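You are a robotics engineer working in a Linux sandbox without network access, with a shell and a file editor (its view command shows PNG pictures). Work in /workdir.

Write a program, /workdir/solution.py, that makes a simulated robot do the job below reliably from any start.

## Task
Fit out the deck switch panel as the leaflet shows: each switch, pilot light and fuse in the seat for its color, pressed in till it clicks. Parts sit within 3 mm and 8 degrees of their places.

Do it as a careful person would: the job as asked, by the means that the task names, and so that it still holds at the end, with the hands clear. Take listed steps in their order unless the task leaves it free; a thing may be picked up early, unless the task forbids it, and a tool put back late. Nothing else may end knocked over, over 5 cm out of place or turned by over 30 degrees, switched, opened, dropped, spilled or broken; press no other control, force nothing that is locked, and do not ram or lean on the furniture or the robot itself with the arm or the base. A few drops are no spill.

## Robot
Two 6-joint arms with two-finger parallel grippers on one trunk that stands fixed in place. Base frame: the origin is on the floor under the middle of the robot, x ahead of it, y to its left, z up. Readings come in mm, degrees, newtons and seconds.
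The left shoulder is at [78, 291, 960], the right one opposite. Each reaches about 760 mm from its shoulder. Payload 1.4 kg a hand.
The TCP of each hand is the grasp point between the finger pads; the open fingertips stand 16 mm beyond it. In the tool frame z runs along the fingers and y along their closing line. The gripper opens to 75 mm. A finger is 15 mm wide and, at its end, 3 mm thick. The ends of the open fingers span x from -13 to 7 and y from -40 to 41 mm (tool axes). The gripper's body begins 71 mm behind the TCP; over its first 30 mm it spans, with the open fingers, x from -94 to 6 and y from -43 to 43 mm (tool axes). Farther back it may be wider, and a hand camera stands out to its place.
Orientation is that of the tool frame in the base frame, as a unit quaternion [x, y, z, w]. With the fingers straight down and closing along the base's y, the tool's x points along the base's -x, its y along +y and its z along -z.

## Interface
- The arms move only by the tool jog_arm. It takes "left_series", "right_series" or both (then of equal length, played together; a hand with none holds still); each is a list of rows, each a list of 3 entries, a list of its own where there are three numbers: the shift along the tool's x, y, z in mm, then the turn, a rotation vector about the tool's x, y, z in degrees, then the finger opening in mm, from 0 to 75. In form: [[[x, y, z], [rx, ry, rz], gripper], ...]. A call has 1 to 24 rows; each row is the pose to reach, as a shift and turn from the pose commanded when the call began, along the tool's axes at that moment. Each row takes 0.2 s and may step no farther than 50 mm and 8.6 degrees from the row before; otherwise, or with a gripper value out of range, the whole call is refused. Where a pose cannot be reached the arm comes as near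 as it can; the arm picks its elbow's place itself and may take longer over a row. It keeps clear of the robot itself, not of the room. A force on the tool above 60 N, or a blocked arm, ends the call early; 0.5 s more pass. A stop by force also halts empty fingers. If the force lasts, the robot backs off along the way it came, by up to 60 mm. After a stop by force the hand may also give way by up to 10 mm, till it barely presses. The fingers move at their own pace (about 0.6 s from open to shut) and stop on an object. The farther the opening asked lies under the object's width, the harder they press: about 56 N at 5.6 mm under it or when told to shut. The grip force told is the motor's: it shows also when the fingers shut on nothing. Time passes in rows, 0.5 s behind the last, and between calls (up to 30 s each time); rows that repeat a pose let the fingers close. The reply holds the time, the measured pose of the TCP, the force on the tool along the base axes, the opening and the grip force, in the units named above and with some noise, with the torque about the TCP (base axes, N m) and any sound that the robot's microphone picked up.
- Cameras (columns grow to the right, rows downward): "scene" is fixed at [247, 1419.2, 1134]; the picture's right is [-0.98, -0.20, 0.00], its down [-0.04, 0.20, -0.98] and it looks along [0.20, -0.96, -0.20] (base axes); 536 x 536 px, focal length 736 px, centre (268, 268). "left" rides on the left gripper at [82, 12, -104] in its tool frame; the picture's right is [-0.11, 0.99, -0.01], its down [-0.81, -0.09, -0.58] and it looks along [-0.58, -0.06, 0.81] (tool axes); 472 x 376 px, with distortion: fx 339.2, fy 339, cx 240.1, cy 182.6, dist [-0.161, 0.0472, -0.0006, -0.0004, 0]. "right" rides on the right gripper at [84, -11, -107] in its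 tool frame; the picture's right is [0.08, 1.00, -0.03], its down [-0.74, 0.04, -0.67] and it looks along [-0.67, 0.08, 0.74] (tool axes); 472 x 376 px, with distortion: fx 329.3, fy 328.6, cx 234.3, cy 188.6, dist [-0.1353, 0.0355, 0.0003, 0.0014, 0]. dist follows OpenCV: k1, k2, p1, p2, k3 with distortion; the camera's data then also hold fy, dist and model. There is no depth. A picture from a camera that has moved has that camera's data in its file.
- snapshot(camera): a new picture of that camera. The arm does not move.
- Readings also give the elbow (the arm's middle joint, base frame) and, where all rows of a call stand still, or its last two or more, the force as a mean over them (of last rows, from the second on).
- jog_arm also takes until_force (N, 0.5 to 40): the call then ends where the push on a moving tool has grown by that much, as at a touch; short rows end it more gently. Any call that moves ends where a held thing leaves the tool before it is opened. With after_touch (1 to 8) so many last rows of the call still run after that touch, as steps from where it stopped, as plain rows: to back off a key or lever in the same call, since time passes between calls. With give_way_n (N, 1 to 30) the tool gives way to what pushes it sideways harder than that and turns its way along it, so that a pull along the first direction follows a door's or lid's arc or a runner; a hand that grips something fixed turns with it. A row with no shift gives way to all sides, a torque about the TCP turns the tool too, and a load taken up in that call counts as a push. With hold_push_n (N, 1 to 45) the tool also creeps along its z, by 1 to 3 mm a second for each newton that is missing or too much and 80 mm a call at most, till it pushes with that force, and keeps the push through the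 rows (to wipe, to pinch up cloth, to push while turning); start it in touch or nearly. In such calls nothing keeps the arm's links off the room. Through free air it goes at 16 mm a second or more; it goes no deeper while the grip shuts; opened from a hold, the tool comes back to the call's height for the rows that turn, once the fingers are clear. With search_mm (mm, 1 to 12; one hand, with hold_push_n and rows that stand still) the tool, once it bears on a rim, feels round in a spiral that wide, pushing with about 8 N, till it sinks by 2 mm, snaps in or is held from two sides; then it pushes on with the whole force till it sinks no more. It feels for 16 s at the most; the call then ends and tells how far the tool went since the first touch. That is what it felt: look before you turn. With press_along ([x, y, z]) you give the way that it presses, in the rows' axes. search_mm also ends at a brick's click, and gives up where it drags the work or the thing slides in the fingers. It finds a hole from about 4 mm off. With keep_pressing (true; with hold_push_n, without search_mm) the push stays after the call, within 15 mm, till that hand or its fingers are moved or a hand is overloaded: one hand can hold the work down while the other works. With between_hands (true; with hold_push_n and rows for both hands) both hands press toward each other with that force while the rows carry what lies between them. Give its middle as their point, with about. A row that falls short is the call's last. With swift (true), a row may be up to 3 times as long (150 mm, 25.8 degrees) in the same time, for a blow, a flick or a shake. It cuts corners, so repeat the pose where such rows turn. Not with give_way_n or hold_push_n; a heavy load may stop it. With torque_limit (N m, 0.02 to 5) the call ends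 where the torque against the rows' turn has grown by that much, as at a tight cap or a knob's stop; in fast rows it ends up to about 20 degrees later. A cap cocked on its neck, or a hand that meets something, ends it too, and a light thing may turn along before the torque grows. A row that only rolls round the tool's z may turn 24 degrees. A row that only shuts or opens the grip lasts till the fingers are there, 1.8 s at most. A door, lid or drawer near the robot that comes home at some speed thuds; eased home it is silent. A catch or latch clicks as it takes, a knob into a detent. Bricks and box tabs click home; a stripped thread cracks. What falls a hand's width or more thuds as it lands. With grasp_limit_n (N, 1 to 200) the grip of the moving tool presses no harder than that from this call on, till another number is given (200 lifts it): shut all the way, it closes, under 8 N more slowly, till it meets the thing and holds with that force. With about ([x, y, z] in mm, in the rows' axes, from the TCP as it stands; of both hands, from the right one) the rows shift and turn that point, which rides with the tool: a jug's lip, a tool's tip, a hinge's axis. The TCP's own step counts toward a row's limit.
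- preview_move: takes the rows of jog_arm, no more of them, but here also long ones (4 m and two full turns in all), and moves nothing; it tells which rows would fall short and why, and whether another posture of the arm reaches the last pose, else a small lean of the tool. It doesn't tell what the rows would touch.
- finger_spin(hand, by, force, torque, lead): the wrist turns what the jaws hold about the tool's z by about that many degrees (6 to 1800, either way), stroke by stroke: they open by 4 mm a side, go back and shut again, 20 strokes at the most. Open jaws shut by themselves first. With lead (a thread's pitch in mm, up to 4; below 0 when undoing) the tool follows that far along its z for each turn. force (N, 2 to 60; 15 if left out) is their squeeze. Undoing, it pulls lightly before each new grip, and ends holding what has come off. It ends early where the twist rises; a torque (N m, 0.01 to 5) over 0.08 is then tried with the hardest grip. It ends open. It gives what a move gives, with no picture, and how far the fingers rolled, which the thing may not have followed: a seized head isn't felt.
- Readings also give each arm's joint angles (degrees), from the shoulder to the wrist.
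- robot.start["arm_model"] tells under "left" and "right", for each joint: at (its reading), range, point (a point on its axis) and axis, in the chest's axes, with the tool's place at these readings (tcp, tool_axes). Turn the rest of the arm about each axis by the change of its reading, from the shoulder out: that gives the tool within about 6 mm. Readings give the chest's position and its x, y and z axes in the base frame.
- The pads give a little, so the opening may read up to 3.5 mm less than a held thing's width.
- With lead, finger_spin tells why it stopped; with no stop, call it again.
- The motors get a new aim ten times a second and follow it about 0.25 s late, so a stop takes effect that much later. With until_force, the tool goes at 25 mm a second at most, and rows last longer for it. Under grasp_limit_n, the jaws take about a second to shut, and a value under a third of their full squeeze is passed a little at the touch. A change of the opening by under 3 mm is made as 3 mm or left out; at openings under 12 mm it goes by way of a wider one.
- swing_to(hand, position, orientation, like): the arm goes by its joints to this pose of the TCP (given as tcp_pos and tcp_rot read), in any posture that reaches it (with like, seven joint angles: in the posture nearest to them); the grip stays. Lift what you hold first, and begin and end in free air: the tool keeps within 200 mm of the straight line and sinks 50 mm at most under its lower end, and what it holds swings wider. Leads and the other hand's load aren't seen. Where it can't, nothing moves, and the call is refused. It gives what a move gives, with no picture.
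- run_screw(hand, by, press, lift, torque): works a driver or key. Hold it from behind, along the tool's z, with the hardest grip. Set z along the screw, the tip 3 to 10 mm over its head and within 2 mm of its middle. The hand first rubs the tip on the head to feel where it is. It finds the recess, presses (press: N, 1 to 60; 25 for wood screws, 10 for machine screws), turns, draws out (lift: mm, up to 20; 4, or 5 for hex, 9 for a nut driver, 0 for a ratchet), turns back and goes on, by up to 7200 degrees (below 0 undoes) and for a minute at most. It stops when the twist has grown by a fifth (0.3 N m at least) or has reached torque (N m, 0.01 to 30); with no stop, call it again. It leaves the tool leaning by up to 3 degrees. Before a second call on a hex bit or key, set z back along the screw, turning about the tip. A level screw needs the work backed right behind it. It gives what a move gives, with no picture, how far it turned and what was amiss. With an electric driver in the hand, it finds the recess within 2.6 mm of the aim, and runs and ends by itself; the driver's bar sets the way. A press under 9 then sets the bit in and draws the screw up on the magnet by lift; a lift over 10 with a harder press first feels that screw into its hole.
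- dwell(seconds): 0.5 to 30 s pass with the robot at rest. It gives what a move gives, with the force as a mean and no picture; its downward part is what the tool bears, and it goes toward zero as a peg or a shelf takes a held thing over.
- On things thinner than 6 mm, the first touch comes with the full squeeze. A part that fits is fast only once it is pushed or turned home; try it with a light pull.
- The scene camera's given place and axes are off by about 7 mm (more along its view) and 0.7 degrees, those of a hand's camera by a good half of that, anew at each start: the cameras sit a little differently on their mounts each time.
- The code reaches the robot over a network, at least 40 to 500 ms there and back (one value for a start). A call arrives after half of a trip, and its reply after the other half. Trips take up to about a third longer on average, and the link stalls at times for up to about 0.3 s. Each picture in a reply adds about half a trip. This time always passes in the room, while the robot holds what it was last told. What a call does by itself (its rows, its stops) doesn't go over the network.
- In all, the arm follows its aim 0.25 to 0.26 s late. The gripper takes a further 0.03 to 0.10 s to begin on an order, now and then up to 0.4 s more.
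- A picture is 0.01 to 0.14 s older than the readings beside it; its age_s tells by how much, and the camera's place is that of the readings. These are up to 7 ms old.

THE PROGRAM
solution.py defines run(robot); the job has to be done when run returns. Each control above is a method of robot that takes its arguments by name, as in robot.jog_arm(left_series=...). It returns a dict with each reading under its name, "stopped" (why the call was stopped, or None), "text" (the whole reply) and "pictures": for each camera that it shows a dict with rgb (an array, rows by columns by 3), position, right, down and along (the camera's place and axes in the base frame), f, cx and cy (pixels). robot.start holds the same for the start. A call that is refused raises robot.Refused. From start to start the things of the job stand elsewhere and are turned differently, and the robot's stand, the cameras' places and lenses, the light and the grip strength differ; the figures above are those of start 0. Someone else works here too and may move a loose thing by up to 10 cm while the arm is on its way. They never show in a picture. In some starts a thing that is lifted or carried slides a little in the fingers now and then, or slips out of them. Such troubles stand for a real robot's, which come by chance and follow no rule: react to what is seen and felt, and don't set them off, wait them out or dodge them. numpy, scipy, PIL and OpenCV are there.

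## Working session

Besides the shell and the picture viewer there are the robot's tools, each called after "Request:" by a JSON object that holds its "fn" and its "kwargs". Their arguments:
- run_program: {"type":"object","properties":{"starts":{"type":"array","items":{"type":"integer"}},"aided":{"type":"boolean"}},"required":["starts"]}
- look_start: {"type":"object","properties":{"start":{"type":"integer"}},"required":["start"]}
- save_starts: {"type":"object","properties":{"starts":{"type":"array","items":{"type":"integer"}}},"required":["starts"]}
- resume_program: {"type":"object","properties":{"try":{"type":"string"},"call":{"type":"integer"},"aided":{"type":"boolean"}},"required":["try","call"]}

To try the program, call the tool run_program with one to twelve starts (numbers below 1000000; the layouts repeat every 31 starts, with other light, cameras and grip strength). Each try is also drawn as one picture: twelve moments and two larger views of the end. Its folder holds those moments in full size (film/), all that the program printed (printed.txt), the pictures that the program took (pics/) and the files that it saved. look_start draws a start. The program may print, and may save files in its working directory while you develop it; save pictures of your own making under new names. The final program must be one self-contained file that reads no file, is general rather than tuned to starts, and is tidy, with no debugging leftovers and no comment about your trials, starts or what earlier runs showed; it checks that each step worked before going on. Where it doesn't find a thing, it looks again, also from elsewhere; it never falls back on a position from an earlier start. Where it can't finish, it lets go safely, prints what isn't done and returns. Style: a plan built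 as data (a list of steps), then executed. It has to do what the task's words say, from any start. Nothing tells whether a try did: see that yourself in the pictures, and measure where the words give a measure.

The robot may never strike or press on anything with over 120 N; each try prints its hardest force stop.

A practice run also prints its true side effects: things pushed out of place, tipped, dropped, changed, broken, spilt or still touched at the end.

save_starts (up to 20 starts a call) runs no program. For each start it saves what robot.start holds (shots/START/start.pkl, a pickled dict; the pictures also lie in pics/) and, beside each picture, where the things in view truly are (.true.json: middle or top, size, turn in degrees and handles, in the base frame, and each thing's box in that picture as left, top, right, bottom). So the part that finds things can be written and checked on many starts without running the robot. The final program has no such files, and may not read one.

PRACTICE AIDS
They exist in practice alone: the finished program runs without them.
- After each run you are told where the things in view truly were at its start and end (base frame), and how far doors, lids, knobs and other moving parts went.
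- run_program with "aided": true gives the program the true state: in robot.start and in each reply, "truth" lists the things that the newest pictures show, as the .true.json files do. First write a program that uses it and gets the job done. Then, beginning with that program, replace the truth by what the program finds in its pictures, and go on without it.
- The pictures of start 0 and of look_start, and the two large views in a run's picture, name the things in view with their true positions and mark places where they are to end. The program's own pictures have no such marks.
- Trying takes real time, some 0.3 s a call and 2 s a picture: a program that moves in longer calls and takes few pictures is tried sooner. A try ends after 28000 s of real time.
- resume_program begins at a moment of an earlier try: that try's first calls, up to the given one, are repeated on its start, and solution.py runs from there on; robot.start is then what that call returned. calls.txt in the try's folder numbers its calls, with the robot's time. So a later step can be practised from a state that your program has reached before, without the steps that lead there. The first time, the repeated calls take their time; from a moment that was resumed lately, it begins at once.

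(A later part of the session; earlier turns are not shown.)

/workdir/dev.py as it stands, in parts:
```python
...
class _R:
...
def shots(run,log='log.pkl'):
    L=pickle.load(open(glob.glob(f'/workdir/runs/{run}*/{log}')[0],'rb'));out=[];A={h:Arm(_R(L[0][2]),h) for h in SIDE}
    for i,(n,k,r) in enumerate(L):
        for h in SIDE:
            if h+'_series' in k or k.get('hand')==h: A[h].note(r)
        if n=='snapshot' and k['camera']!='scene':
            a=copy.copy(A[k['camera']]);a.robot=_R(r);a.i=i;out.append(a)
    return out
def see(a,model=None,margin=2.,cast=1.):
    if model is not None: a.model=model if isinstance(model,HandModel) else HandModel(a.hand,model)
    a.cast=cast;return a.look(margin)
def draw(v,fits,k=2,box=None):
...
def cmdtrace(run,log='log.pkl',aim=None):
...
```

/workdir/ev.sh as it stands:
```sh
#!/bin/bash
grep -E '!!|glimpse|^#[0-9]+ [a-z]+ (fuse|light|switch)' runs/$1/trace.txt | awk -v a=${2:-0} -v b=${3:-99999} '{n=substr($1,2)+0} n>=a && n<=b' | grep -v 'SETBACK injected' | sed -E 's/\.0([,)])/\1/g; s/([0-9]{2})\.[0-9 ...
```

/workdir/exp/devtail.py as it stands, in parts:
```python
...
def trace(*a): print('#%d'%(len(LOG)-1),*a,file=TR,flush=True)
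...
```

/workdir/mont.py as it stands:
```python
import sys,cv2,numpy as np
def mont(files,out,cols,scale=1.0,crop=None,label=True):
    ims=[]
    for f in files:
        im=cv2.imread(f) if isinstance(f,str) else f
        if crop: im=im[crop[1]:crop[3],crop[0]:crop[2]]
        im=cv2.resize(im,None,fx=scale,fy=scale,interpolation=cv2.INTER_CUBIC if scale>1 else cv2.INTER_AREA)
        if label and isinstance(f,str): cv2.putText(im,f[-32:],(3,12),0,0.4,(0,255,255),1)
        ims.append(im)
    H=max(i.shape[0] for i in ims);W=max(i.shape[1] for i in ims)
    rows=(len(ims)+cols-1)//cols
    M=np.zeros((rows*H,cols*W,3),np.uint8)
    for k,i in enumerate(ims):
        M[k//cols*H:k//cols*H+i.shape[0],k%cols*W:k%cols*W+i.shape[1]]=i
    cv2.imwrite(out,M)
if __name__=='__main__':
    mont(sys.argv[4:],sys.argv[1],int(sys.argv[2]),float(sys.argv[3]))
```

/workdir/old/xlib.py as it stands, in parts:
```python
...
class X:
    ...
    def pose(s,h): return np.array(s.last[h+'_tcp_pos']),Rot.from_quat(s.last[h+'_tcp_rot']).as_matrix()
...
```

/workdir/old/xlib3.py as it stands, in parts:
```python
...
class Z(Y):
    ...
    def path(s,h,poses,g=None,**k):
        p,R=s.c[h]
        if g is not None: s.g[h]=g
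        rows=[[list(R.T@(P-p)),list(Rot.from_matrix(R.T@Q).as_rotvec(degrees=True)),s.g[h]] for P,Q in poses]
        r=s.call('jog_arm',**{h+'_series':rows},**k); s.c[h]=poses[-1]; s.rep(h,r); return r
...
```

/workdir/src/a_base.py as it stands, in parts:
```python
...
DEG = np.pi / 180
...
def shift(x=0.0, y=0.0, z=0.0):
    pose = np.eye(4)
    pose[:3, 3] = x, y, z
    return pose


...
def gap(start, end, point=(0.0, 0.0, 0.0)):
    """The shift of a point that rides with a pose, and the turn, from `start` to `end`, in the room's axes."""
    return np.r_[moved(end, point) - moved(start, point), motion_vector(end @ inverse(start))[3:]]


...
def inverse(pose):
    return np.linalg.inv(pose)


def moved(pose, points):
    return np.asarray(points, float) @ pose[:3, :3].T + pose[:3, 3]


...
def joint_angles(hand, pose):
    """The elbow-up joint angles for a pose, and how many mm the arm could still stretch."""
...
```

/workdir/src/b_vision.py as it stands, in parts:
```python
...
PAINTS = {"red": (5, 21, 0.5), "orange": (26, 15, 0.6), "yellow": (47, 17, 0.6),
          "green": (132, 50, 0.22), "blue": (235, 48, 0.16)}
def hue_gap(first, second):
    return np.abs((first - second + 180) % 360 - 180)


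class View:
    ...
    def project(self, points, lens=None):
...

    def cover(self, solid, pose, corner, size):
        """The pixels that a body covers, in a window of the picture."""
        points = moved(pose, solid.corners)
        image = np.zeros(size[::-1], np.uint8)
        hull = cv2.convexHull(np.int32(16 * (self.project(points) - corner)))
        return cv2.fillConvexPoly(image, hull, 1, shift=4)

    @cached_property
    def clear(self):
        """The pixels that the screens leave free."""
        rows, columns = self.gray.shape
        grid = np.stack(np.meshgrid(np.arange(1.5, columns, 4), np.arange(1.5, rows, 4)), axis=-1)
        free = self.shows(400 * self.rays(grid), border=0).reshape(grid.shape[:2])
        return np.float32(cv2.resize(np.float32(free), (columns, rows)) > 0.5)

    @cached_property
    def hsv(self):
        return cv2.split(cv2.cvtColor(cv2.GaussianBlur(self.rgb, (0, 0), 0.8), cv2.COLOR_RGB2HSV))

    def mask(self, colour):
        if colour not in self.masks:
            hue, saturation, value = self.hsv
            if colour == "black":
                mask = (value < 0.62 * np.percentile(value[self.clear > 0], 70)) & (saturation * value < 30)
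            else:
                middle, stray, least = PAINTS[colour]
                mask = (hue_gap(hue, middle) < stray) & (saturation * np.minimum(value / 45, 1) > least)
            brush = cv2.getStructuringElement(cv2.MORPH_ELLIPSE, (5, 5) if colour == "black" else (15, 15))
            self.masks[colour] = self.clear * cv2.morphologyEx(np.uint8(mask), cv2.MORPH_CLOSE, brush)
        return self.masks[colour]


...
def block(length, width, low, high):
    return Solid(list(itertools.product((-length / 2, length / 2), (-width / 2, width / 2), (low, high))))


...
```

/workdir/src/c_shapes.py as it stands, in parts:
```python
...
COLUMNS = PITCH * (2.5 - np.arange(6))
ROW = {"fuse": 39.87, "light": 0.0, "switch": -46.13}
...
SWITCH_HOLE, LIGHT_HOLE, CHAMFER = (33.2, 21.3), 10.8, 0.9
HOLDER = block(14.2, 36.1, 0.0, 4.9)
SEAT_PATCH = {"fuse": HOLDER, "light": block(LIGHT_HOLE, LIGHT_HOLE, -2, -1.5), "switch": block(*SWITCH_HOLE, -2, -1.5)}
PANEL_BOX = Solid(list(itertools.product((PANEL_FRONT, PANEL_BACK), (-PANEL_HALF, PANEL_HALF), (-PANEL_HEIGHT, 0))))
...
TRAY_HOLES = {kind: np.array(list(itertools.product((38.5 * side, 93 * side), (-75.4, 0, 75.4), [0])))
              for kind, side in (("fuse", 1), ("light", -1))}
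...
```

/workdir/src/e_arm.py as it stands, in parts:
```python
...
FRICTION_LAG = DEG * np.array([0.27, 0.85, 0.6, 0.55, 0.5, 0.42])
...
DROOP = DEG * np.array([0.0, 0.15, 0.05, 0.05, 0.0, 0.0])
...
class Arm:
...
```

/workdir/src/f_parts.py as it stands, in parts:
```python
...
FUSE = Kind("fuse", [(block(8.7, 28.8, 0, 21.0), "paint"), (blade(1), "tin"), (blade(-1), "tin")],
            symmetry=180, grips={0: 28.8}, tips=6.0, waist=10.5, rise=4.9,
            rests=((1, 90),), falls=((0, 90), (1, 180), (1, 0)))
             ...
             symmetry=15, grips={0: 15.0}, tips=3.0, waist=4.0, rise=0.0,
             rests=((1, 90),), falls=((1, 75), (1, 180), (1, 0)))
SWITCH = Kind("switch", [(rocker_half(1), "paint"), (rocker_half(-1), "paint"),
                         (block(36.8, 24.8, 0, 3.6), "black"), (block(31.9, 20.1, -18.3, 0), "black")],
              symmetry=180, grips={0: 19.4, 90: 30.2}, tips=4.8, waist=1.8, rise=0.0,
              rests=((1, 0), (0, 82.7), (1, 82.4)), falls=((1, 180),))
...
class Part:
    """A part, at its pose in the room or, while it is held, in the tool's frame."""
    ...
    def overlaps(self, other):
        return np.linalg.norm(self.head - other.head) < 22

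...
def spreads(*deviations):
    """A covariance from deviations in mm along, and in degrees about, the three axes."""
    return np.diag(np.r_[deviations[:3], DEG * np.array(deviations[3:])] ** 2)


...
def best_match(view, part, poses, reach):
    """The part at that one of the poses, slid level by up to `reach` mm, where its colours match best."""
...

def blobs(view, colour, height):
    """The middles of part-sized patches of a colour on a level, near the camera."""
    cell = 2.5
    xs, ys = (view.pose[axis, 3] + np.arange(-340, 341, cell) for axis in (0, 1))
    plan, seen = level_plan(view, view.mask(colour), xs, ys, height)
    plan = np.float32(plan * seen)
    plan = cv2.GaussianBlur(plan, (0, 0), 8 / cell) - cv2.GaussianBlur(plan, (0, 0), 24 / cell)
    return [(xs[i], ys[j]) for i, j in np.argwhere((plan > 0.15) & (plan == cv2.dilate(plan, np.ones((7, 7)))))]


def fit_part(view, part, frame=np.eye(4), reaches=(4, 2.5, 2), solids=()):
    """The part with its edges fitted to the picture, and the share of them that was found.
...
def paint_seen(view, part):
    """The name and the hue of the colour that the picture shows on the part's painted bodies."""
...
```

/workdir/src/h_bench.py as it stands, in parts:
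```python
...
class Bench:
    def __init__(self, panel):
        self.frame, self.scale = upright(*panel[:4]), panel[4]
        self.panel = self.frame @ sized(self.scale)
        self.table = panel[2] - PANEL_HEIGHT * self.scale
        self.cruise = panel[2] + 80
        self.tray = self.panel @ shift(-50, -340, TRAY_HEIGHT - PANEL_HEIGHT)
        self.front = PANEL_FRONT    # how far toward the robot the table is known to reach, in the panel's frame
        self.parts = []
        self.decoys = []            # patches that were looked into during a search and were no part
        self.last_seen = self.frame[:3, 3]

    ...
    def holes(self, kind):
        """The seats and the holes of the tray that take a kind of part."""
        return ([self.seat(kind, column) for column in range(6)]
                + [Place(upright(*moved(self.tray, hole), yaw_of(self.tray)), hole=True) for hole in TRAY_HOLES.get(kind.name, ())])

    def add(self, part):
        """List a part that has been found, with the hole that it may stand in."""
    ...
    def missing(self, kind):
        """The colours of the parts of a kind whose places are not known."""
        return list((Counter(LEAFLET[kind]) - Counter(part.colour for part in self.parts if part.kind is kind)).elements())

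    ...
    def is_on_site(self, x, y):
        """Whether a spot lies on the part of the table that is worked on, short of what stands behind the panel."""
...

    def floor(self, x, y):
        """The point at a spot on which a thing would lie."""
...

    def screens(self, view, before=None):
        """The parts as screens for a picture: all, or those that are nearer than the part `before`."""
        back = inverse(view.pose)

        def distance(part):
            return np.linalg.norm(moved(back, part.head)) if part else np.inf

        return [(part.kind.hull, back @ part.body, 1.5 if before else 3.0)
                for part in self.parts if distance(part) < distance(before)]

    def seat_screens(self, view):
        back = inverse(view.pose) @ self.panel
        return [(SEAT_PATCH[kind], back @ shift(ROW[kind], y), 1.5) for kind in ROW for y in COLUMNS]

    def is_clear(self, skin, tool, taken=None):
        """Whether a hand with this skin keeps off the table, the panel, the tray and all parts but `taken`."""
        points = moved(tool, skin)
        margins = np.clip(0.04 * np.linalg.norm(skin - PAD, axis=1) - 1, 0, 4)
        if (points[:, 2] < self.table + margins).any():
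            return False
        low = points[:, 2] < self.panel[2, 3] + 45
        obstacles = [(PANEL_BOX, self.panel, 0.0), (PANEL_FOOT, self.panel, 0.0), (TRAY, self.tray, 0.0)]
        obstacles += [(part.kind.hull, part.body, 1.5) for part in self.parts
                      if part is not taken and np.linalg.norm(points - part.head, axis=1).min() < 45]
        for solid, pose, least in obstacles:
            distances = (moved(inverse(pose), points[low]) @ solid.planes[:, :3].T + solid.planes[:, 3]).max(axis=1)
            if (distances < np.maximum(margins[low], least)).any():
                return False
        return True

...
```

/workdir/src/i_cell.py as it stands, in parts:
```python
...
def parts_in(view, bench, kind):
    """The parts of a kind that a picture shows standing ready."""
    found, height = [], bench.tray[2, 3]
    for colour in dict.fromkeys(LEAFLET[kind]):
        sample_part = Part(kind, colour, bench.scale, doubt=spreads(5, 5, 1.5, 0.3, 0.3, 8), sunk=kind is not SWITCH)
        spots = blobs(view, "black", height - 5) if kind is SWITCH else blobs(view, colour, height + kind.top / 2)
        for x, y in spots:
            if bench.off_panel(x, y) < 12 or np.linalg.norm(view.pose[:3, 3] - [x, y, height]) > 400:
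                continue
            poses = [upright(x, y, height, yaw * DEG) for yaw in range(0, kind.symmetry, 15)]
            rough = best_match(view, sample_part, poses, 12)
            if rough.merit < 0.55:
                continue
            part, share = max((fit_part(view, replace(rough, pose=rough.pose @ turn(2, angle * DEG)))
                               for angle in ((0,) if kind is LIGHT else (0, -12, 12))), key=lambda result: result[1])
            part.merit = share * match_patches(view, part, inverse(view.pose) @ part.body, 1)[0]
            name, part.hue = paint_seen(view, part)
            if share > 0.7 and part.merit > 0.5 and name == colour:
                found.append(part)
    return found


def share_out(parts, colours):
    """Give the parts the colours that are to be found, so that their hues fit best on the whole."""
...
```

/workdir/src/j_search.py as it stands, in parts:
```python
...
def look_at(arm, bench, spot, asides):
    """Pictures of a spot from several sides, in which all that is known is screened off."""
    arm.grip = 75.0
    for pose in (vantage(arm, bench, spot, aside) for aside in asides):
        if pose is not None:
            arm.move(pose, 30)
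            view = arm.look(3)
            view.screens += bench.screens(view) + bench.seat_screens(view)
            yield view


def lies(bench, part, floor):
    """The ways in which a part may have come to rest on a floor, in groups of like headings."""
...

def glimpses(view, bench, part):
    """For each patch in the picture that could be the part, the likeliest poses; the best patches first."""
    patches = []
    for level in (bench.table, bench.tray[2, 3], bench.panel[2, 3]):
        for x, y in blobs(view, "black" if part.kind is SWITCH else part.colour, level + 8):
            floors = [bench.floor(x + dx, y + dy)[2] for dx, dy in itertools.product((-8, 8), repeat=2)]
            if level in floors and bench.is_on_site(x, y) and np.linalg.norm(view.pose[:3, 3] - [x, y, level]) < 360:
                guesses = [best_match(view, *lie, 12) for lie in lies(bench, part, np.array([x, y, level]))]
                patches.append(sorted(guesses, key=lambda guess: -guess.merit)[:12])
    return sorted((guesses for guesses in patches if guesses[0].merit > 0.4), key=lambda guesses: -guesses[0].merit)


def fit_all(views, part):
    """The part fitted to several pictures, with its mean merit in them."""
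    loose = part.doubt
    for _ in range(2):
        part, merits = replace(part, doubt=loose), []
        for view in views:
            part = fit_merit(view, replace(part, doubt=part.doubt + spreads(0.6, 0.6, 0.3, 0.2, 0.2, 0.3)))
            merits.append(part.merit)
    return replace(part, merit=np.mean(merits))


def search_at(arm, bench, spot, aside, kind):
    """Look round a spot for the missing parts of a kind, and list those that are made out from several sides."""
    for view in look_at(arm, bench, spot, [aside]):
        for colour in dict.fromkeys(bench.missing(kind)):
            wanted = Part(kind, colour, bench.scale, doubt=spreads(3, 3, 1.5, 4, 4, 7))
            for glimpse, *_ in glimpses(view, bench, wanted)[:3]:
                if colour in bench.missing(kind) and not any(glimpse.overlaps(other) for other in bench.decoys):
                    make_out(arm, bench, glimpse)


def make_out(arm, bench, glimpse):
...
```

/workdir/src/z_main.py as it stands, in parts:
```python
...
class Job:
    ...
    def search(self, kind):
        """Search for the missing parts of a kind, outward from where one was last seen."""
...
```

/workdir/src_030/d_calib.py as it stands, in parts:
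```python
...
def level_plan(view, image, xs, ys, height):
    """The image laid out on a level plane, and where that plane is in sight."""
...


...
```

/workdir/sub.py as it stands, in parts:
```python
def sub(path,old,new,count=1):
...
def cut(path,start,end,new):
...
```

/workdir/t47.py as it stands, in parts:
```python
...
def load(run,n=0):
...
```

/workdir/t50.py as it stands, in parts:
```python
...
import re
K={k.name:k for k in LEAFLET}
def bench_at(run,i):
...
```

```bash
cd /workdir && cat > sh.py <<'E'
import re,glob,sys,numpy as np
np.set_printoptions(precision=1,suppress=True)
n=0;rows=[]
for f in sorted(glob.glob(f'runs/{sys.argv[1]}*/trace.txt')):
    at=None
    for l in open(f):
        w=l.split()
        if len(w)<3: continue
        if re.match(r'#\d+ [a-z]+ (fuse|light|switch)',l): what=w[2][0]+' '+' '.join(re.search(r'([lr]) (w\d+) (lean\S+)',l).groups())+(' ' if ' 90.]' in l else '*')
        elif w[1:3]==['at','part']: at=np.array(w[4:7],float);tries=w[3];sh=None
        elif w[1]=='shut': sh=np.array(w[2:5],float)
        elif w[1]=='held' and at is not None and sh is not None:
            h=np.array(w[5:8],float)+at;n+=1
            if max(np.linalg.norm(h),np.linalg.norm(sh))>float(sys.argv[2]): print(f[14:-10],w[0],what,'t'+tries,'at',at,'shut',sh,'held-pre',h,w[2])
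            at=None
print(n)
E
python sh.py 031 2.6
```

```text
1 #247 f r w27 lean20* t3 at [ 0.1  0.5 -0.8] shut [3.8 0.3 3.8] held-pre [-1.5  0.1 -5. ] 1.77
1 #764 l l w14 lean28* t4 at [ 0.2 -0.2  0.1] shut [ 1.2 -1.9  4.1] held-pre [-0.8  0.5 -4.9] 1.85
1 #841 l l w14 lean28* t1 at [-0.   0.6 -0.2] shut [-1.1  1.  -3.1] held-pre [-0.9 -0.8  4.4] 1.57
1 #1107 l r w16 lean16* t3 at [-0.6  0.8  0.7] shut [-1.8 -1.7 -2. ] held-pre [0.7 1.1 3.7] 1.86
1 #1440 s l w18 lean18  t1 at [-0.2  0.  -0. ] shut [ 2.7 -0.3  0.5] held-pre [-0.6 -0.1 -0.5] 1.64
1 #1496 s l w18 lean18  t1 at [-0.4  0.6 -0.4] shut [ 3.6 -2.   2.8] held-pre [-2.4  0.5 -3.2] 1.94
1 #1647 s l w23 lean-41* t1 at [ 0.7  0.  -0.3] shut [1.7 0.  2.1] held-pre [-0.8  0.4 -2.5] 1.94
4 #953 l l w16 lean46  t9 at [ 0.5 -1.2  1.7] shut [ 0.6 -2.1  4.1] held-pre [-0.8  1.2 -3.7] 1.67
4 #1293 l r w29 lean-12* t9 at [0.4 2.  4. ] shut [ 2.4 -1.4 -5.7] held-pre [0.4 1.8 3.6] 1.72
4 #1405 l r w16 lean56* t3 at [0.2 0.5 0.3] shut [1.  2.3 1.4] held-pre [ 0.8 -1.2  0.1] 1.82
4 #2210 s l w21 lean28  t3 at [-0.4 -0.2 -0.4] shut [3.  0.6 1. ] held-pre [-1.1 -0.3 -2. ] 1.70
5 #180 f l w27 lean36  t0 at [-0.1  0.6  0.5] shut [-0.2 -0.9 -3.3] held-pre [0.  0.5 3.3] 1.90
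5 #768 f r w32 lean15* t1 at [-0.9 -0.5 -0.3] shut [3.2 0.6 2.5] held-pre [-1.  -0.2 -0.3] 1.37
5 #799 l l w14 lean40  t3 at [-0.7 -0.1 -1.5] shut [ 0.7 -0.6  5.2] held-pre [-1.3  0.6 -3.8] 1.70
5 #836 l l w14 lean40  t2 at [0.2 0.1 0.2] shut [ 1.7 -3.3  7.2] held-pre [-0.3  0.3 -7.7] 1.78
5 #1326 l r w16 lean12* t9 at [3.8 4.7 4.7] shut [-0.2 -0.6 -0.1] held-pre [ 3.1 -0.4  0.3] 1.68
5 #1597 s l w18 lean18  t3 at [-0.1  0.4  0.1] shut [-2.5  0.6 -1. ] held-pre [1.3 0.1 2.8] 1.77
5 #1681 s l w24 lean-41* t1 at [-0.7  0.3 -0. ] shut [ 1.4 -2.4  0.5] held-pre [-1.   0.2 -1. ] 1.83
5 #1715 s l w31 lean18* t1 at [-0.7  0.1 -0.3] shut [ 3.2 -1.3  1.4] held-pre [-0.2  0.2 -1.7] 1.28
5 #1853 s l w18 lean20  t2 at [-1.  -0.3 -0.3] shut [ 1.3 -0.5  2.8] held-pre [-1.3 -0.2 -1.5] 1.85
9 #255 f r w29 lean46  t6 at [-0.2  0.4 -0.1] shut [-2.7 -0.  -1.7] held-pre [ 0.7 -0.4  2.2] 1.66
9 #791 l l w15 lean42  t9 at [ 0.5 -0.2 -1. ] shut [-0.3  0.2  2.9] held-pre [ 0.7  0.3 -3. ] 1.67
9 #910 l l w15 lean34  t9 at [ 1.5 -1.6  4.8] shut [-1.4  1.3 -3.7] held-pre [0.5 0.2 3.2] 1.19
9 #1453 s l w19 lean18  t0 at [0.1 0.3 0.1] shut [-1.5  0.9 -1.9] held-pre [0.3 1.3 2.6] 1.74
9 #1517 s l w19 lean22  t0 at [-0.3 -0.2 -0.7] shut [-2.5 -0.9 -2.7] held-pre [ 1.4 -0.7  2.7] 1.89
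143
```

```bash
cd /workdir && ./ev.sh 031_start5 0 9999 100 | awk '!/glimpse/ || $0 ~ /\[\(1\.[1-4]/' | grep -v -E 'SLID|INJECT' | head -32; ./ev.sh 031_start4 1300 9999 100 | grep '!!' | grep -v -E 'SLID|INJECT'; grep -h 'at part' runs/031*/trace.txt | awk '{print $4}' | sort -n | uniq -c | tr '\n' ' '; echo; grep -h 'hover' runs/031*/trace.txt | awk '{print $4}' | sort -n | uniq -c | tr '\n' ' '; cat > t51.py <<'E'
exec(open('/workdir/dev.py').read())
run,a,b=sys.argv[1],int(sys.argv[2]),int(sys.argv[3]);prev=None
for i,h,n,c,q,T,r in cmdtrace(run):
    if a<=i<=b and prev is not None: print(i,n,'lead',((c-q)/DEG).round(1),'moved',((q-prev)/DEG).round(1),T[:3,3].round(1))
    prev=q
E
echo; python t51.py 031_start9 894 908
```

```text
#128 blue fuse 1 [ 538 -175 767] r w27 lean36 seat5 > l w27 lean36 seat1 c12
#164 blue fuse 1 [586 -10 798] l w27 lean36 seat1 c6
#198 red fuse 2 [ 609 -297 768] r w27 lean36 seat5 > l w27 lean36 seat2 c12
#237 glimpse red [ 628 -294 750] 0.83 3 [(1.21,608,-295,768,-3,-2,-87,F),(1.19,608,-293,768,4,0,86,T
#237 red fuse 2 [ 608 -294 767] [ -3. -2. -87] r w27 lean-35 (334,-200) tilt118 c5
#472 orange fuse 3 [ 528 -263 768] r w27 lean36 seat5 > l w27 lean36 seat3 c12
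#503 glimpse red [ 545 -249 762] 0.84 3 [(1.49,546,-250,762,-87,-3,-1,F),(1.48,546,-249,762,-89,1,-0
#621 !! jog_arm None ["left hand out of reach,approached as far as the arm can: row 8 (row 8: the ar
#678 green fuse 4 [ 564 -324 768] r w27 lean44 seat4 c8
#717 yellow fuse 5 [ 490 -201 768] r w27 lean36 seat5 c6
#735 yellow fuse 5 [ 574 -236 768] r w27 lean36 seat5 c6
#754 red fuse 2 [ 546 -249 761] [-87 -3. -1.] r w32 lean15 (338,36) tilt90 > l w27 lean54 seat2 c17
#780 green light 1 [ 430 -236 764] l w14 lean40 seat1 c7
#822 yellow light 2 [ 383 -262 764] l w14 lean40 seat2 c7
#858 green light 3 [ 420 -325 764] r w14 lean36 seat3 c6
#892 green light 3 [ 357 -391 748] [-85 0. -5.] r w16 lean13 (330,35) tilt90 > l w14 lean54 seat3 c1
#926 green light 3 [338 45 754] [-89 1. -1.] l w14 lean52 seat3 c10
#969 !! SETBACK the arm cannot press so hard in this posture
#969 green light 3 [548 79 789] l w14 lean22 seat3 c4
#992 red light 4 [ 457 -387 764] r w14 lean32 seat4 c5
#1024 red light 4 [ 431 -385 767] [-74 0. 16] r w16 lean16 (330,35) tilt90 > l w14 lean54 seat4 c16
#1058 glimpse red [355 38 750 ] 0.53 3 [(1.1,355,48,750,-74,0,15,F),(0.96,355,48,750,-75,1,15,F)
#1058 red light 4 [355 48 749] [-74 0. 15] r w14 lean44 seat4 c8
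#1068 !! SETBACK the part is not where it was
#1196 red light 4 [ 503 -361 764] r w14 lean32 seat4 c5
#1257 red light 4 [330 42 748] [-86 -0. -4.] r w16 lean14 (330,35) tilt90 > l w14 lean54 seat4 c14
#1301 red light 4 [332 35 748] [-84 -0. -6.] r w16 lean12 (330,36) tilt90 > l w14 lean54 seat4 c15
#1347 red light 4 [330 36 748] [-89 0. -1.] l w14 lean56 seat4 c11
#1394 !! SETBACK the arm cannot press so hard in this posture
#1394 red light 4 [548 34 789] l w14 lean24 seat4 c4
#1420 yellow light 5 [ 466 -298 764] r w14 lean26 seat5 c5
#1458 red light 6 [ 482 -336 765] [-83 -1. -7.] r w16 lean11 (330,36) tilt90 > l w14 lean54 seat6 c1
#1429 !! SETBACK the arm cannot press so hard in this posture
#1465 !! jog_arm stopped in row 6 (right hand): the force on the tool passed its limit at 60 N (the 
#1469 !! SETBACK stopped in row 6 (right hand): the force on the tool passed its limit at 60 N (the 
#1623 !! SETBACK the arm cannot press so hard in this posture
#1725 !! SETBACK the arm cannot press so hard in this posture
#1877 !! SETBACK the arm cannot press so hard in this posture
     12 0      36 1      31 2      20 3       8 4       9 5       5 6       1 7       2 8      31 9 
      1 0       8 1      11 2       5 3      10 4       4 5       6 6       6 7       3 8       9 9 
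895 11 lead [-0.   0.7  0.7 -0.6  0.5  0.2] moved [ 0.1  1.6  2.6 -4.2  0.2  0.2] [ 449.2 -168.2  772.2]
897 2 lead [-0.  -0.  -0.1 -0.   0.4 -0.5] moved [ 0.  -0.1  1.2 -1.2  0.3 -0.2] [ 449.2 -167.4  768.1]
898 2 lead [ 0.1 -0.2 -0.8  0.4  0.1  0. ] moved [-0.1 -0.  -0.1  0.3 -0.2 -0.1] [ 449.4 -166.3  768.5]
899 2 lead [ 0.  -0.3 -0.8  0.2  0.6 -0.1] moved [-0.   0.1 -0.  -0.3  0.   0.1] [ 450.4 -166.9  768.1]
900 2 lead [-0.1 -0.2 -1.   0.6  0.  -0.1] moved [ 0.1  0.1 -0.2  0.4  0.  -0.4] [ 449.3 -166.4  767.7]
901 2 lead [-0.  -0.3  0.4 -0.4  0.1  0.2] moved [ 0.   0.1 -1.6  1.1 -0.   0.5] [ 450.3 -169.2  774.1]
902 2 lead [-0.1 -0.   0.6 -0.3 -0.1 -0.4] moved [ 0.1 -0.1  0.9 -1.   0.1 -0.4] [ 450.2 -169.1  771.5]
903 2 lead [-0.   0.1 -0.5  0.6  0.   0.2] moved [ 0.  -0.4  1.5 -0.8 -0.1  0.4] [ 447.9 -167.4  767.7]
904 2 lead [ 0.1 -0.2 -0.8  0.   0.1 -0.4] moved [-0.1  0.2 -0.4  0.1 -0.1 -0.3] [ 449.5 -167.2  768.1]
905 2 lead [-0.  -0.1  0.  -0.1 -0.   0. ] moved [ 0.   0.1 -1.4  1.2  0.1  0. ] [ 450.4 -168.5  773.4]
906 2 lead [-0.   0.2  0.7 -0.5 -0.   0. ] moved [ 0.  -0.1  0.2 -0.3  0.  -0. ] [ 450.8 -169.3  774.2]
908 10 lead [-0.  -0.1  0.5 -0.6  0.1 -0. ] moved [-0.   0.2  0.2  0.1 -0.1  0.1] [ 449.4 -168.1  770.6]
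```

```bash
cd /workdir && cat > t52.py <<'E'
exec(open('/workdir/dev.py').read())
D=[];N=[]
for run in ['031_start9','031_start1','031_start4','031_start5']:
    C=cmdtrace(run);last={}
    for i,h,n,c,q,T,r in C:
        if h in last:
            pc,pq,pr=last[h]
            if np.abs(c-pc).max()<1e-5 and pr[h+'_gripper_width']-r[h+'_gripper_width']>8 and r[h+'_gripper_width']>5: D.append(((pc-pq)/DEG,(c-q)/DEG))
            if n==2: N.append((run,h,i,(pc-pq)/DEG,(c-pq)/DEG,(q-pq)/DEG,r['t']-pr['t']))
        last[h]=c,q,r
    del C
pickle.dump((D,N),open('fr.pkl','wb'))
E
python t52.py; cat > t53.py <<'E'
import pickle,numpy as np,cv2
from mont import mont
D,N=pickle.load(open('fr.pkl','rb'));D=np.array(D)
def sc(x,y,r,t,cols=None):
    im=np.full((230,230,3),255,np.uint8);f=lambda a:int(115+a/r*112)
    for g in np.arange(-2,2.1,.5): cv2.line(im,(f(g),0),(f(g),230),(225,)*3 if g else (0,0,0));cv2.line(im,(0,f(g)),(230,f(g)),(225,)*3 if g else (0,0,0))
    cv2.line(im,(f(-r),f(r)),(f(r),f(-r)),(200,200,200))
    for k,(a,b) in enumerate(zip(x,y)): cv2.circle(im,(f(a),f(-b)),1,cols[k] if cols else (200,0,0),-1)
    cv2.putText(im,t,(3,12),0,.4,(0,0,200));return im
ims=[sc(D[:,0,j],D[:,1,j],1.5,f'j{j+1} lead before/after shut') for j in range(6)]
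for run,h in (('031_start9','left'),('031_start9','right'),('031_start1','left')):
    M=[n for n in N if n[:2]==(run,h)]
    ims+=[sc([n[4][j] for n in M],[n[5][j] for n in M],2,f'{run[4:]} {h} j{j+1} cmd/moved') for j in range(6)]
mont(ims,'v/a.png',6)
E
python t53.py
```

```text
(no output)
```

View /workdir/v/a.png

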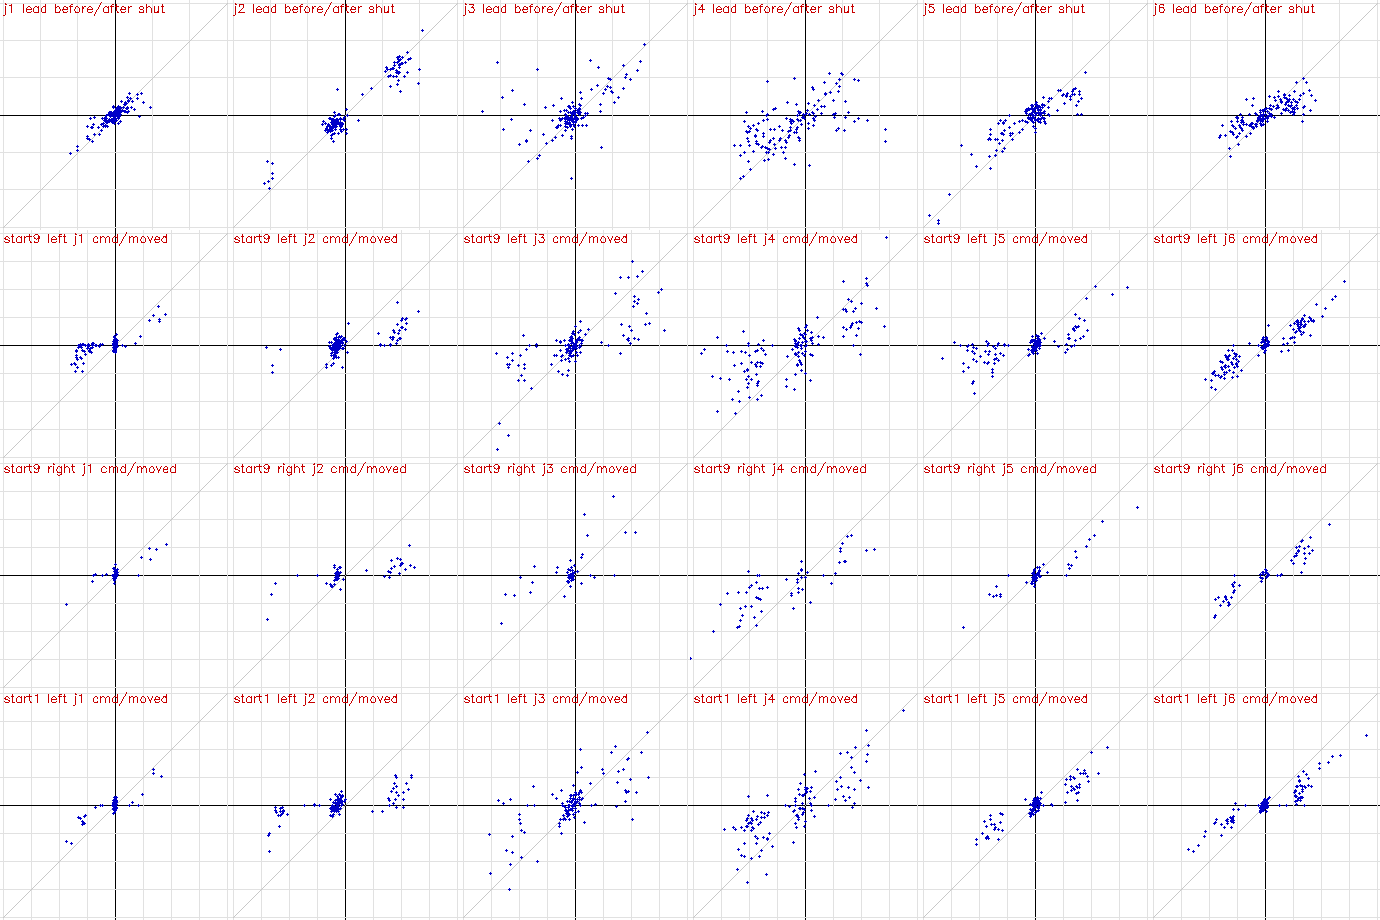

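```bash
cd /workdir && cat > t54.py <<'E'
exec(open('/workdir/dev.py').read())
import re
R=[];S=[];H=[]
for run in ['031_start9','031_start1','031_start4','031_start5']:
    C=cmdtrace(run);last={};Q={}
    for i,h,n,c,q,T,r in C:
        Q[i]=q,joint_angles(h,T)[1]
        if h in last:
            pc,pq,pr,pT=last[h]
            if np.abs(c-pc).max()<1e-5 and pr[h+'_gripper_width']-r[h+'_gripper_width']>8 and r[h+'_gripper_width']>5: S.append((q[2]/DEG,np.linalg.norm(gap(pT,T)[:3])))
            if n==2:
                cmd=(c-pq+DROOP);pred=np.sign(cmd)*np.maximum(np.abs(cmd)-FRICTION_LAG,0)
                R.append(np.r_[q[2]/DEG,(q-pq-pred)/DEG,Q[i][1]])
        last[h]=c,q,r,T
    for l in open(f'runs/{run}/trace.txt'):
        m=re.match(r'#(\d+) +(at part|hover \S+) (\d)',l)
        if m: H.append((Q[max(j for j in Q if j<=int(m[1]))][0][2]/DEG,int(m[3]),np.linalg.norm(np.array(l.split('|')[0].split()[-3:-1],float)),m[2][0]=='h'))
    del C
R,S,H=map(np.array,(R,S,H))
for lo,hi in ((0,40),(40,45),(45,50),(50,55),(55,65),(65,80),(80,100),(100,180)):
    f=lambda X:X[(X[:,0]>lo)&(X[:,0]<=hi)]
    r,s,h=f(R),f(S),f(H)
    if len(r): print(lo,hi,len(r),'stretch %.0f'%r[:,7].mean(),r[:,1:7].std(0),'shut',len(s),s[:,1].mean().round(1) if len(s) else '','tries',len(h),h[:,1].mean().round(1),(h[:,1]==9).mean().round(2),h[:,2].max().round(1))
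E
python t54.py
```

```text
0 40 18 stretch 11 [0.08 0.3  0.82 0.65 0.12 0.13] shut 0  tries 5 4.0 0.0 1.7
40 45 91 stretch 16 [0.07 0.17 0.5  0.45 0.12 0.14] shut 7 3.8 tries 12 7.0 0.58 2.6
45 50 85 stretch 21 [0.08 0.14 0.52 0.41 0.15 0.12] shut 11 1.9 tries 18 4.4 0.22 2.9
50 55 55 stretch 29 [0.07 0.12 0.38 0.37 0.17 0.13] shut 4 1.6 tries 8 5.8 0.38 1.0
55 65 160 stretch 44 [0.11 0.13 0.29 0.34 0.26 0.14] shut 22 1.8 tries 29 5.0 0.28 1.9
65 80 165 stretch 66 [0.09 0.12 0.23 0.4  0.29 0.14] shut 19 1.1 tries 33 4.7 0.33 1.4
80 100 151 stretch 106 [0.07 0.26 0.13 0.24 0.14 0.13] shut 26 1.2 tries 38 3.6 0.13 6.0
100 180 207 stretch 206 [0.09 0.33 0.09 0.37 0.11 0.15] shut 66 1.5 tries 75 2.5 0.03 2.0
```

```bash
cd /workdir && cat > /tmp/e3.py <<'E'
import sys;sys.path.insert(0,'/workdir')
from sub import *
sub('b_vision.py','''    def mask(self, colour):''','''    @cached_property
    def rare(self):
        """The pixels whose tint is not that of any large surface."""
        hue, saturation, _ = self.hsv
        cells = tuple(np.int32(25 + 24 * saturation * np.array([np.cos(hue * DEG), np.sin(hue * DEG)])))
        counts = np.zeros((50, 50), np.float32)
        np.add.at(counts, cells, 1)
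        return cv2.dilate(counts, np.ones((3, 3)))[cells] < 1000

    def mask(self, colour):''')
sub('b_vision.py','''                mask = (hue_gap(hue, middle) < stray) & (saturation''','''                least = np.where(self.rare, min(least, 0.38), least)
                mask = (hue_gap(hue, middle) < stray) & (saturation''')
sub('f_parts.py','''def blobs(view, colour, height):
    """The middles of part-sized patches of a colour on a level, near the camera."""''','''def blobs(view, mask, height):
    """The middles of a mask's part-sized patches on a level, near the camera."""''')
sub('f_parts.py','level_plan(view, view.mask(colour), xs','level_plan(view, mask, xs')
sub('i_cell.py','''        spots = blobs(view, "black", height - 5) if kind is SWITCH else blobs(view, colour, height + kind.top / 2)
        for x, y in spots:''','''        finish, level = ("black", height - 5) if kind is SWITCH else (colour, height + kind.top / 2)
        for x, y in blobs(view, view.mask(finish), level):''')
sub('f_parts.py','falls=((1, 75), (1, 180), (1, 0)))','falls=((1, 74), (1, 50), (1, 25), (1, 180), (1, 0)))')
cut('h_bench.py','    def seat_screens(','    def is_clear(','''    def hole_mask(self, view):
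        """The pixels of the dark seats and holes."""
        places = [(SEAT_PATCH[kind], self.panel @ shift(ROW[kind], y)) for kind in ROW for y in COLUMNS]
        places += [(SEAT_PATCH["light"], self.tray @ shift(*hole)) for hole in TRAY_HOLES["light"]]
        places = [(patch, inverse(view.pose) @ pose) for patch, pose in places]
        covers = [view.cover(patch, pose, np.zeros(2), view.gray.shape[::-1]) for patch, pose in places if pose[2, 3] > 60]
        return cv2.dilate(sum(covers, np.zeros_like(view.gray)), np.ones((7, 7))) > 0

''')
sub('c_shapes.py','-2, -1.5), "switch": block(*SWITCH_HOLE, -2, -1.5)}','-1, 0), "switch": block(*SWITCH_HOLE, -1, 0)}')
sub('j_search.py','bench.screens(view) + bench.seat_screens(view)','bench.screens(view)')
cut('j_search.py','def glimpses(','def fit_all(','''def guesses_at(view, bench, part, x, y):
    """The part's likely poses near a spot, the best first."""
    levels = {bench.floor(x + dx, y + dy)[2] for dx, dy in itertools.product((-12, 12), repeat=2)}
    guesses = [best_match(view, *lie, 14) for level in levels for lie in lies(bench, part, np.array([x, y, level]))]
    return sorted(guesses, key=lambda guess: -guess.merit)


def glimpses(view, bench, part):
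    """The part at its likeliest pose for each patch in the picture that could be it, the best first."""
    mask = view.mask(part.colour) if part.colour in PAINTS else 0
    if part.kind is not FUSE:
        mask = np.float32(np.maximum(mask, view.mask("black") * ~bench.hole_mask(view)))
    spots = [(x, y) for level in (bench.table, bench.tray[2, 3], bench.panel[2, 3]) for x, y in blobs(view, mask, level + 8)
             if level in bench.levels(x, y) and bench.is_on_site(x, y) and np.linalg.norm(view.pose[:3, 3] - [x, y, level]) < 360]
    guesses = [guesses_at(view, bench, part, *spot)[0] for spot in spots]
    return sorted((guess for guess in guesses if guess.merit > 0.4), key=lambda guess: -guess.merit)


''')
sub('j_search.py','''    levels = {bench.floor(x + dx, y + dy)[2] for dx, dy in itertools.product((-12, 12), repeat=2)}
    guesses = [best_match(view, *lie, 14) for level in levels for''','''    guesses = [best_match(view, *lie, 14) for level in bench.levels(x, y) for''')
sub('h_bench.py','''    def screens(self''','''    def levels(self, x, y):
        """The heights on which a thing near a spot may lie."""
        return {self.floor(x + dx, y + dy)[2] for dx, dy in itertools.product((-12, 12), repeat=2)}

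    def screens(self''')
cut('j_search.py','def search_at(',None,'''def make_out(views, bench, glimpse):
    """The part that pictures from several sides show where it was glimpsed, or None."""
    fits = [fit_all(views[number:] + views[:number], guess) for number, view in enumerate(views)
            for guess in guesses_at(view, bench, glimpse, *glimpse.head[:2])[:10]]
    part = max(fits, key=lambda fit: fit.merit, default=glimpse)
    trace("  glimpse", glimpse.colour, glimpse.head, round(float(glimpse.merit), 2), len(views), [(round(float(f.merit), 2), *f.head.round(), *(np.arcsin(f.pose[2, :3].clip(-1, 1)) / DEG).round(), f.sunk) for f in sorted(fits, key=lambda f: -f.merit)[:2]])  # DEV
    paints = [paint for paint in (paint_seen(view, part) for view in views) if paint[0]]
    if part.merit < 1.3 or not paints:
        return None
    colour = Counter(name for name, _ in paints).most_common(1)[0][0]
    return replace(part, colour=colour, hue=np.median([hue for name, hue in paints if name == colour]) if colour in PAINTS else None)


def search_at(arm, bench, spot, aside, kind):
    """Look round a spot for the missing parts of a kind, and list those that are made out."""
    for view, colour in itertools.product(look_at(arm, bench, spot, [aside]), dict.fromkeys(bench.missing(kind))):
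        for glimpse in glimpses(view, bench, Part(kind, colour, bench.scale, doubt=spreads(3, 3, 2, 5, 5, 7)))[:3]:
            if colour in bench.missing(kind) and not any(glimpse.overlaps(other) for other in bench.decoys):
                part = make_out(list(look_at(arm, bench, glimpse.head, (-40, 0, 40))), bench, glimpse)
                for found in share_out([part] if part else [], bench.missing(kind)):
                    bench.add(found)
                bench.decoys.append(glimpse)


''')
sub('h_bench.py','# patches that were looked into during a search and were no part','# what has been looked into during a search')
E
python /tmp/e3.py; cat > t55.py <<'E'
# extract make_out cases
exec(open('/workdir/t50.py').read().split("if __name__")[0])
cases=[]
for run in sys.argv[2:]:
    S=shots(run);kind=None
    for l in open(f'runs/{run}/trace.txt'):
        m=re.match(r'#(\d+) [a-z]+ (fuse|light|switch)',l)
        if m: kind=m[2]
        m=re.match(r'#(\d+) +glimpse (\w+) \[([^\]]*)\] (\S+) (\d)',l)
        if m and int(m[5]):
            i=int(m[1]);cases.append((run,i,kind,m[2],np.array(m[3].split(),float),[(a.hand,a.robot.start,{k:v for k,v in vars(a).items() if k not in('robot','model')}) for a in S if a.i<=i][-int(m[5]):]))
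    del S
pickle.dump(cases,open(sys.argv[1],'wb'));print(len(cases))
E
python t55.py mo.pkl 031_start1 031_start4 031_start5 031_start9; cat > t56.py <<'E'
exec(open('/workdir/t50.py').read().split("if __name__")[0])
T=[]
def trace(*a): T.append(a)
def case(c):
    run,i,kind,col,head,shots_=c;b,st,_=bench_at(run,i-1);views=[]
    for h,r,d in shots_:
        a=Arm.__new__(Arm);vars(a).update(d);a.robot=_R(r);v=see(a,st[h][0],3,st[h][2]);v.screens+=b.screens(v);views.append(v)
    truth=[t for _,r,_ in shots_ for t in r.get('truth',[]) if t['name'] in('fuse','pilot light','rocker switch')]
    t=min(truth,key=lambda t:np.linalg.norm(t['centre']-head),default=None)
    g=Part(K[kind],col,b.scale,shift(*head-K[kind].head*b.scale),spreads(3,3,2,5,5,7))
    return views,b,g,t
if __name__=='__main__':
  ok=0;t0=time.time();C=pickle.load(open(sys.argv[1],'rb'));M=[];rej=[]
  for c in C:
    views,b,g,t=case(c);p=make_out(views,b,g);best=T[-1][-1][0]
    real=t is not None and np.linalg.norm(t['centre']-c[4])<35 and c[2] in t['name']
    if p:
        mid=moved(p.body,[0,0,(p.kind.top+p.kind.foot)/2]);e=mid-t['centre'];et=np.arccos(np.clip(p.pose[2,2],-1,1))/DEG-t['tilt']
        if real and np.linalg.norm(e[:2])<7.5 and abs(e[2])<4.5 and abs(et)<8 and p.colour==c[3]: ok+=1;M.append(round(p.merit,2));continue
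        print(c[0][9:],c[1:4],'FOUND',p.colour,round(p.merit,2),e.round(),round(et),t['name'],t['tilt'])
    elif real: print(c[0][9:],c[1:4],'MISSED',[float(x) for x in best],t['centre'],t['tilt'])
    else: rej.append(best[0])
  print(ok,[float(x) for x in sorted(M)[:10]],'rejected',len(rej),sorted(rej)[-6:],time.time()-t0)
E
python t56.py mo.pkl
```

```text
116
1 (203, 'fuse', 'blue') FOUND blue 1.88 [ 1. -0. -7.] -2 fuse 90
1 (270, 'fuse', 'red') FOUND red 1.88 [-2. -2. -5.] 0 fuse 90
1 (516, 'fuse', 'green') FOUND green 1.88 [-2. -1. -5.] 0 fuse 90
1 (548, 'fuse', 'yellow') FOUND yellow 1.86 [65. 11.  1.] 90 pilot light 0
1 (583, 'fuse', 'yellow') FOUND yellow 1.88 [ 41. -99.  -3.] 0 fuse 90
1 (604, 'fuse', 'yellow') FOUND yellow 1.89 [  41. -100.   -3.] -1 fuse 90
1 (625, 'fuse', 'yellow') FOUND yellow 1.89 [ 40. -99.  -3.] -1 fuse 90
1 (1147, 'light', 'yellow') MISSED [0.52, 390.0, -263.0, 752.0, -89.0, 0.0, 0.0, 0.0] [416.0, -252.0, 766.0] 0
1 (1455, 'switch', 'black') FOUND black 1.92 [-3.  0. -5.] -1 rocker switch 82
1 (1557, 'switch', 'black') FOUND black 1.91 [-4.  1. -5.] 0 rocker switch 0
1 (1676, 'switch', 'white') FOUND red 1.8 [-4. -1. -3.] 0 rocker switch 0
1 (1913, 'switch', 'red') FOUND white 1.58 [-4. -0. -4.] 0 rocker switch 82
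4 (447, 'fuse', 'red') FOUND red 1.84 [-2.  1. -5.] -1 fuse 90
4 (676, 'fuse', 'red') FOUND red 1.81 [-1.  1. -5.] -1 fuse 90
4 (1478, 'light', 'green') FOUND green 1.81 [-1.  1. -4.] 8 pilot light 0
4 (1790, 'light', 'red') FOUND red 1.89 [-51. -20.   1.] 5 fuse 90
4 (1828, 'light', 'red') FOUND red 1.78 [-185.   27.  -42.] 88 pilot light 0
5 (237, 'fuse', 'red') FOUND red 1.39 [ 1.  2. -7.] -15 fuse 26
5 (503, 'fuse', 'red') FOUND orange 1.66 [-1.  0. -4.] 0 fuse 90
5 (926, 'light', 'green') FOUND green 1.67 [-3.  8.  6.] 0 fuse 90
5 (1058, 'light', 'red') FOUND red 1.53 [-29.   1.  -0.] 8 fuse 90
5 (1080, 'light', 'red') FOUND red 1.54 [-29.   0.   1.] 9 fuse 90
5 (1668, 'switch', 'black') MISSED [1.96, 382.0, -43.0, 748.0, 0.0, -1.0, -89.0, 0.0] [383.0, -42.0, 760.0] 180
5 (1702, 'switch', 'black') FOUND black 1.94 [-3. -2. -5.] 0 rocker switch 82
5 (1735, 'switch', 'black') FOUND black 1.95 [-5.  0. -5.] 0 rocker switch 82
5 (1937, 'switch', 'white') MISSED [1.21, 480.0, 400.0, 751.0, 0.0, 89.0, 1.0, 0.0] [468.0, 406.0, 756.0] 82
9 (158, 'fuse', 'blue') FOUND blue 1.87 [-16.  -3.  -4.] 0 fuse 90
9 (194, 'fuse', 'blue') FOUND blue 1.86 [-2. -1. -6.] 0 fuse 90
9 (327, 'fuse', 'red') FOUND red 1.86 [-3.  0. -5.] 1 fuse 90
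9 (617, 'fuse', 'yellow') FOUND yellow 1.89 [-2. -0. -5.] 1 fuse 90
9 (649, 'fuse', 'yellow') FOUND yellow 1.78 [113.   3.  -0.] 90 pilot light 0
9 (687, 'fuse', 'yellow') FOUND yellow 1.87 [ 46. -58.  -5.] 0 fuse 90
9 (725, 'fuse', 'yellow') FOUND yellow 1.87 [ 47. -58.  -5.] 0 fuse 90
9 (809, 'light', 'green') FOUND green 1.7 [-4. -1. -6.] 3 pilot light 97
9 (848, 'light', 'green') FOUND green 1.64 [-2.  0. -5.] -3 pilot light 90
9 (1408, 'switch', 'black') FOUND black 1.93 [-3.  0. -5.] 0 rocker switch 0
47 [1.58, 1.59, 1.59, 1.61, 1.61, 1.66, 1.69, 1.69, 1.7, 1.72] rejected 33 [1.16, 1.16, 1.16, 1.18, 1.18, 1.92] 523.0741837024689
```

```bash
cd /workdir && cat > t57.py <<'E'
exec(open('/workdir/t56.py').read().split("\nif __name__")[0])
ims=[]
for c in pickle.load(open(sys.argv[1],'rb')):
    if f'{c[0][9:]}:{c[1]}' in sys.argv[2:]:
        views,b,g,t=case(c);p=make_out(views,b,g)
        for v in views:
            v.fits=[]
            if p: fit_part(v,p)
            ims.append(draw(v,v.fits,2.2,(*v.project(moved(inverse(v.pose),g.head)),100,100)))
mont(ims,'v/a.png',6)
E
python t57.py mo.pkl 5:237 5:1937 4:971 1:745
```

```text
(no output)
```

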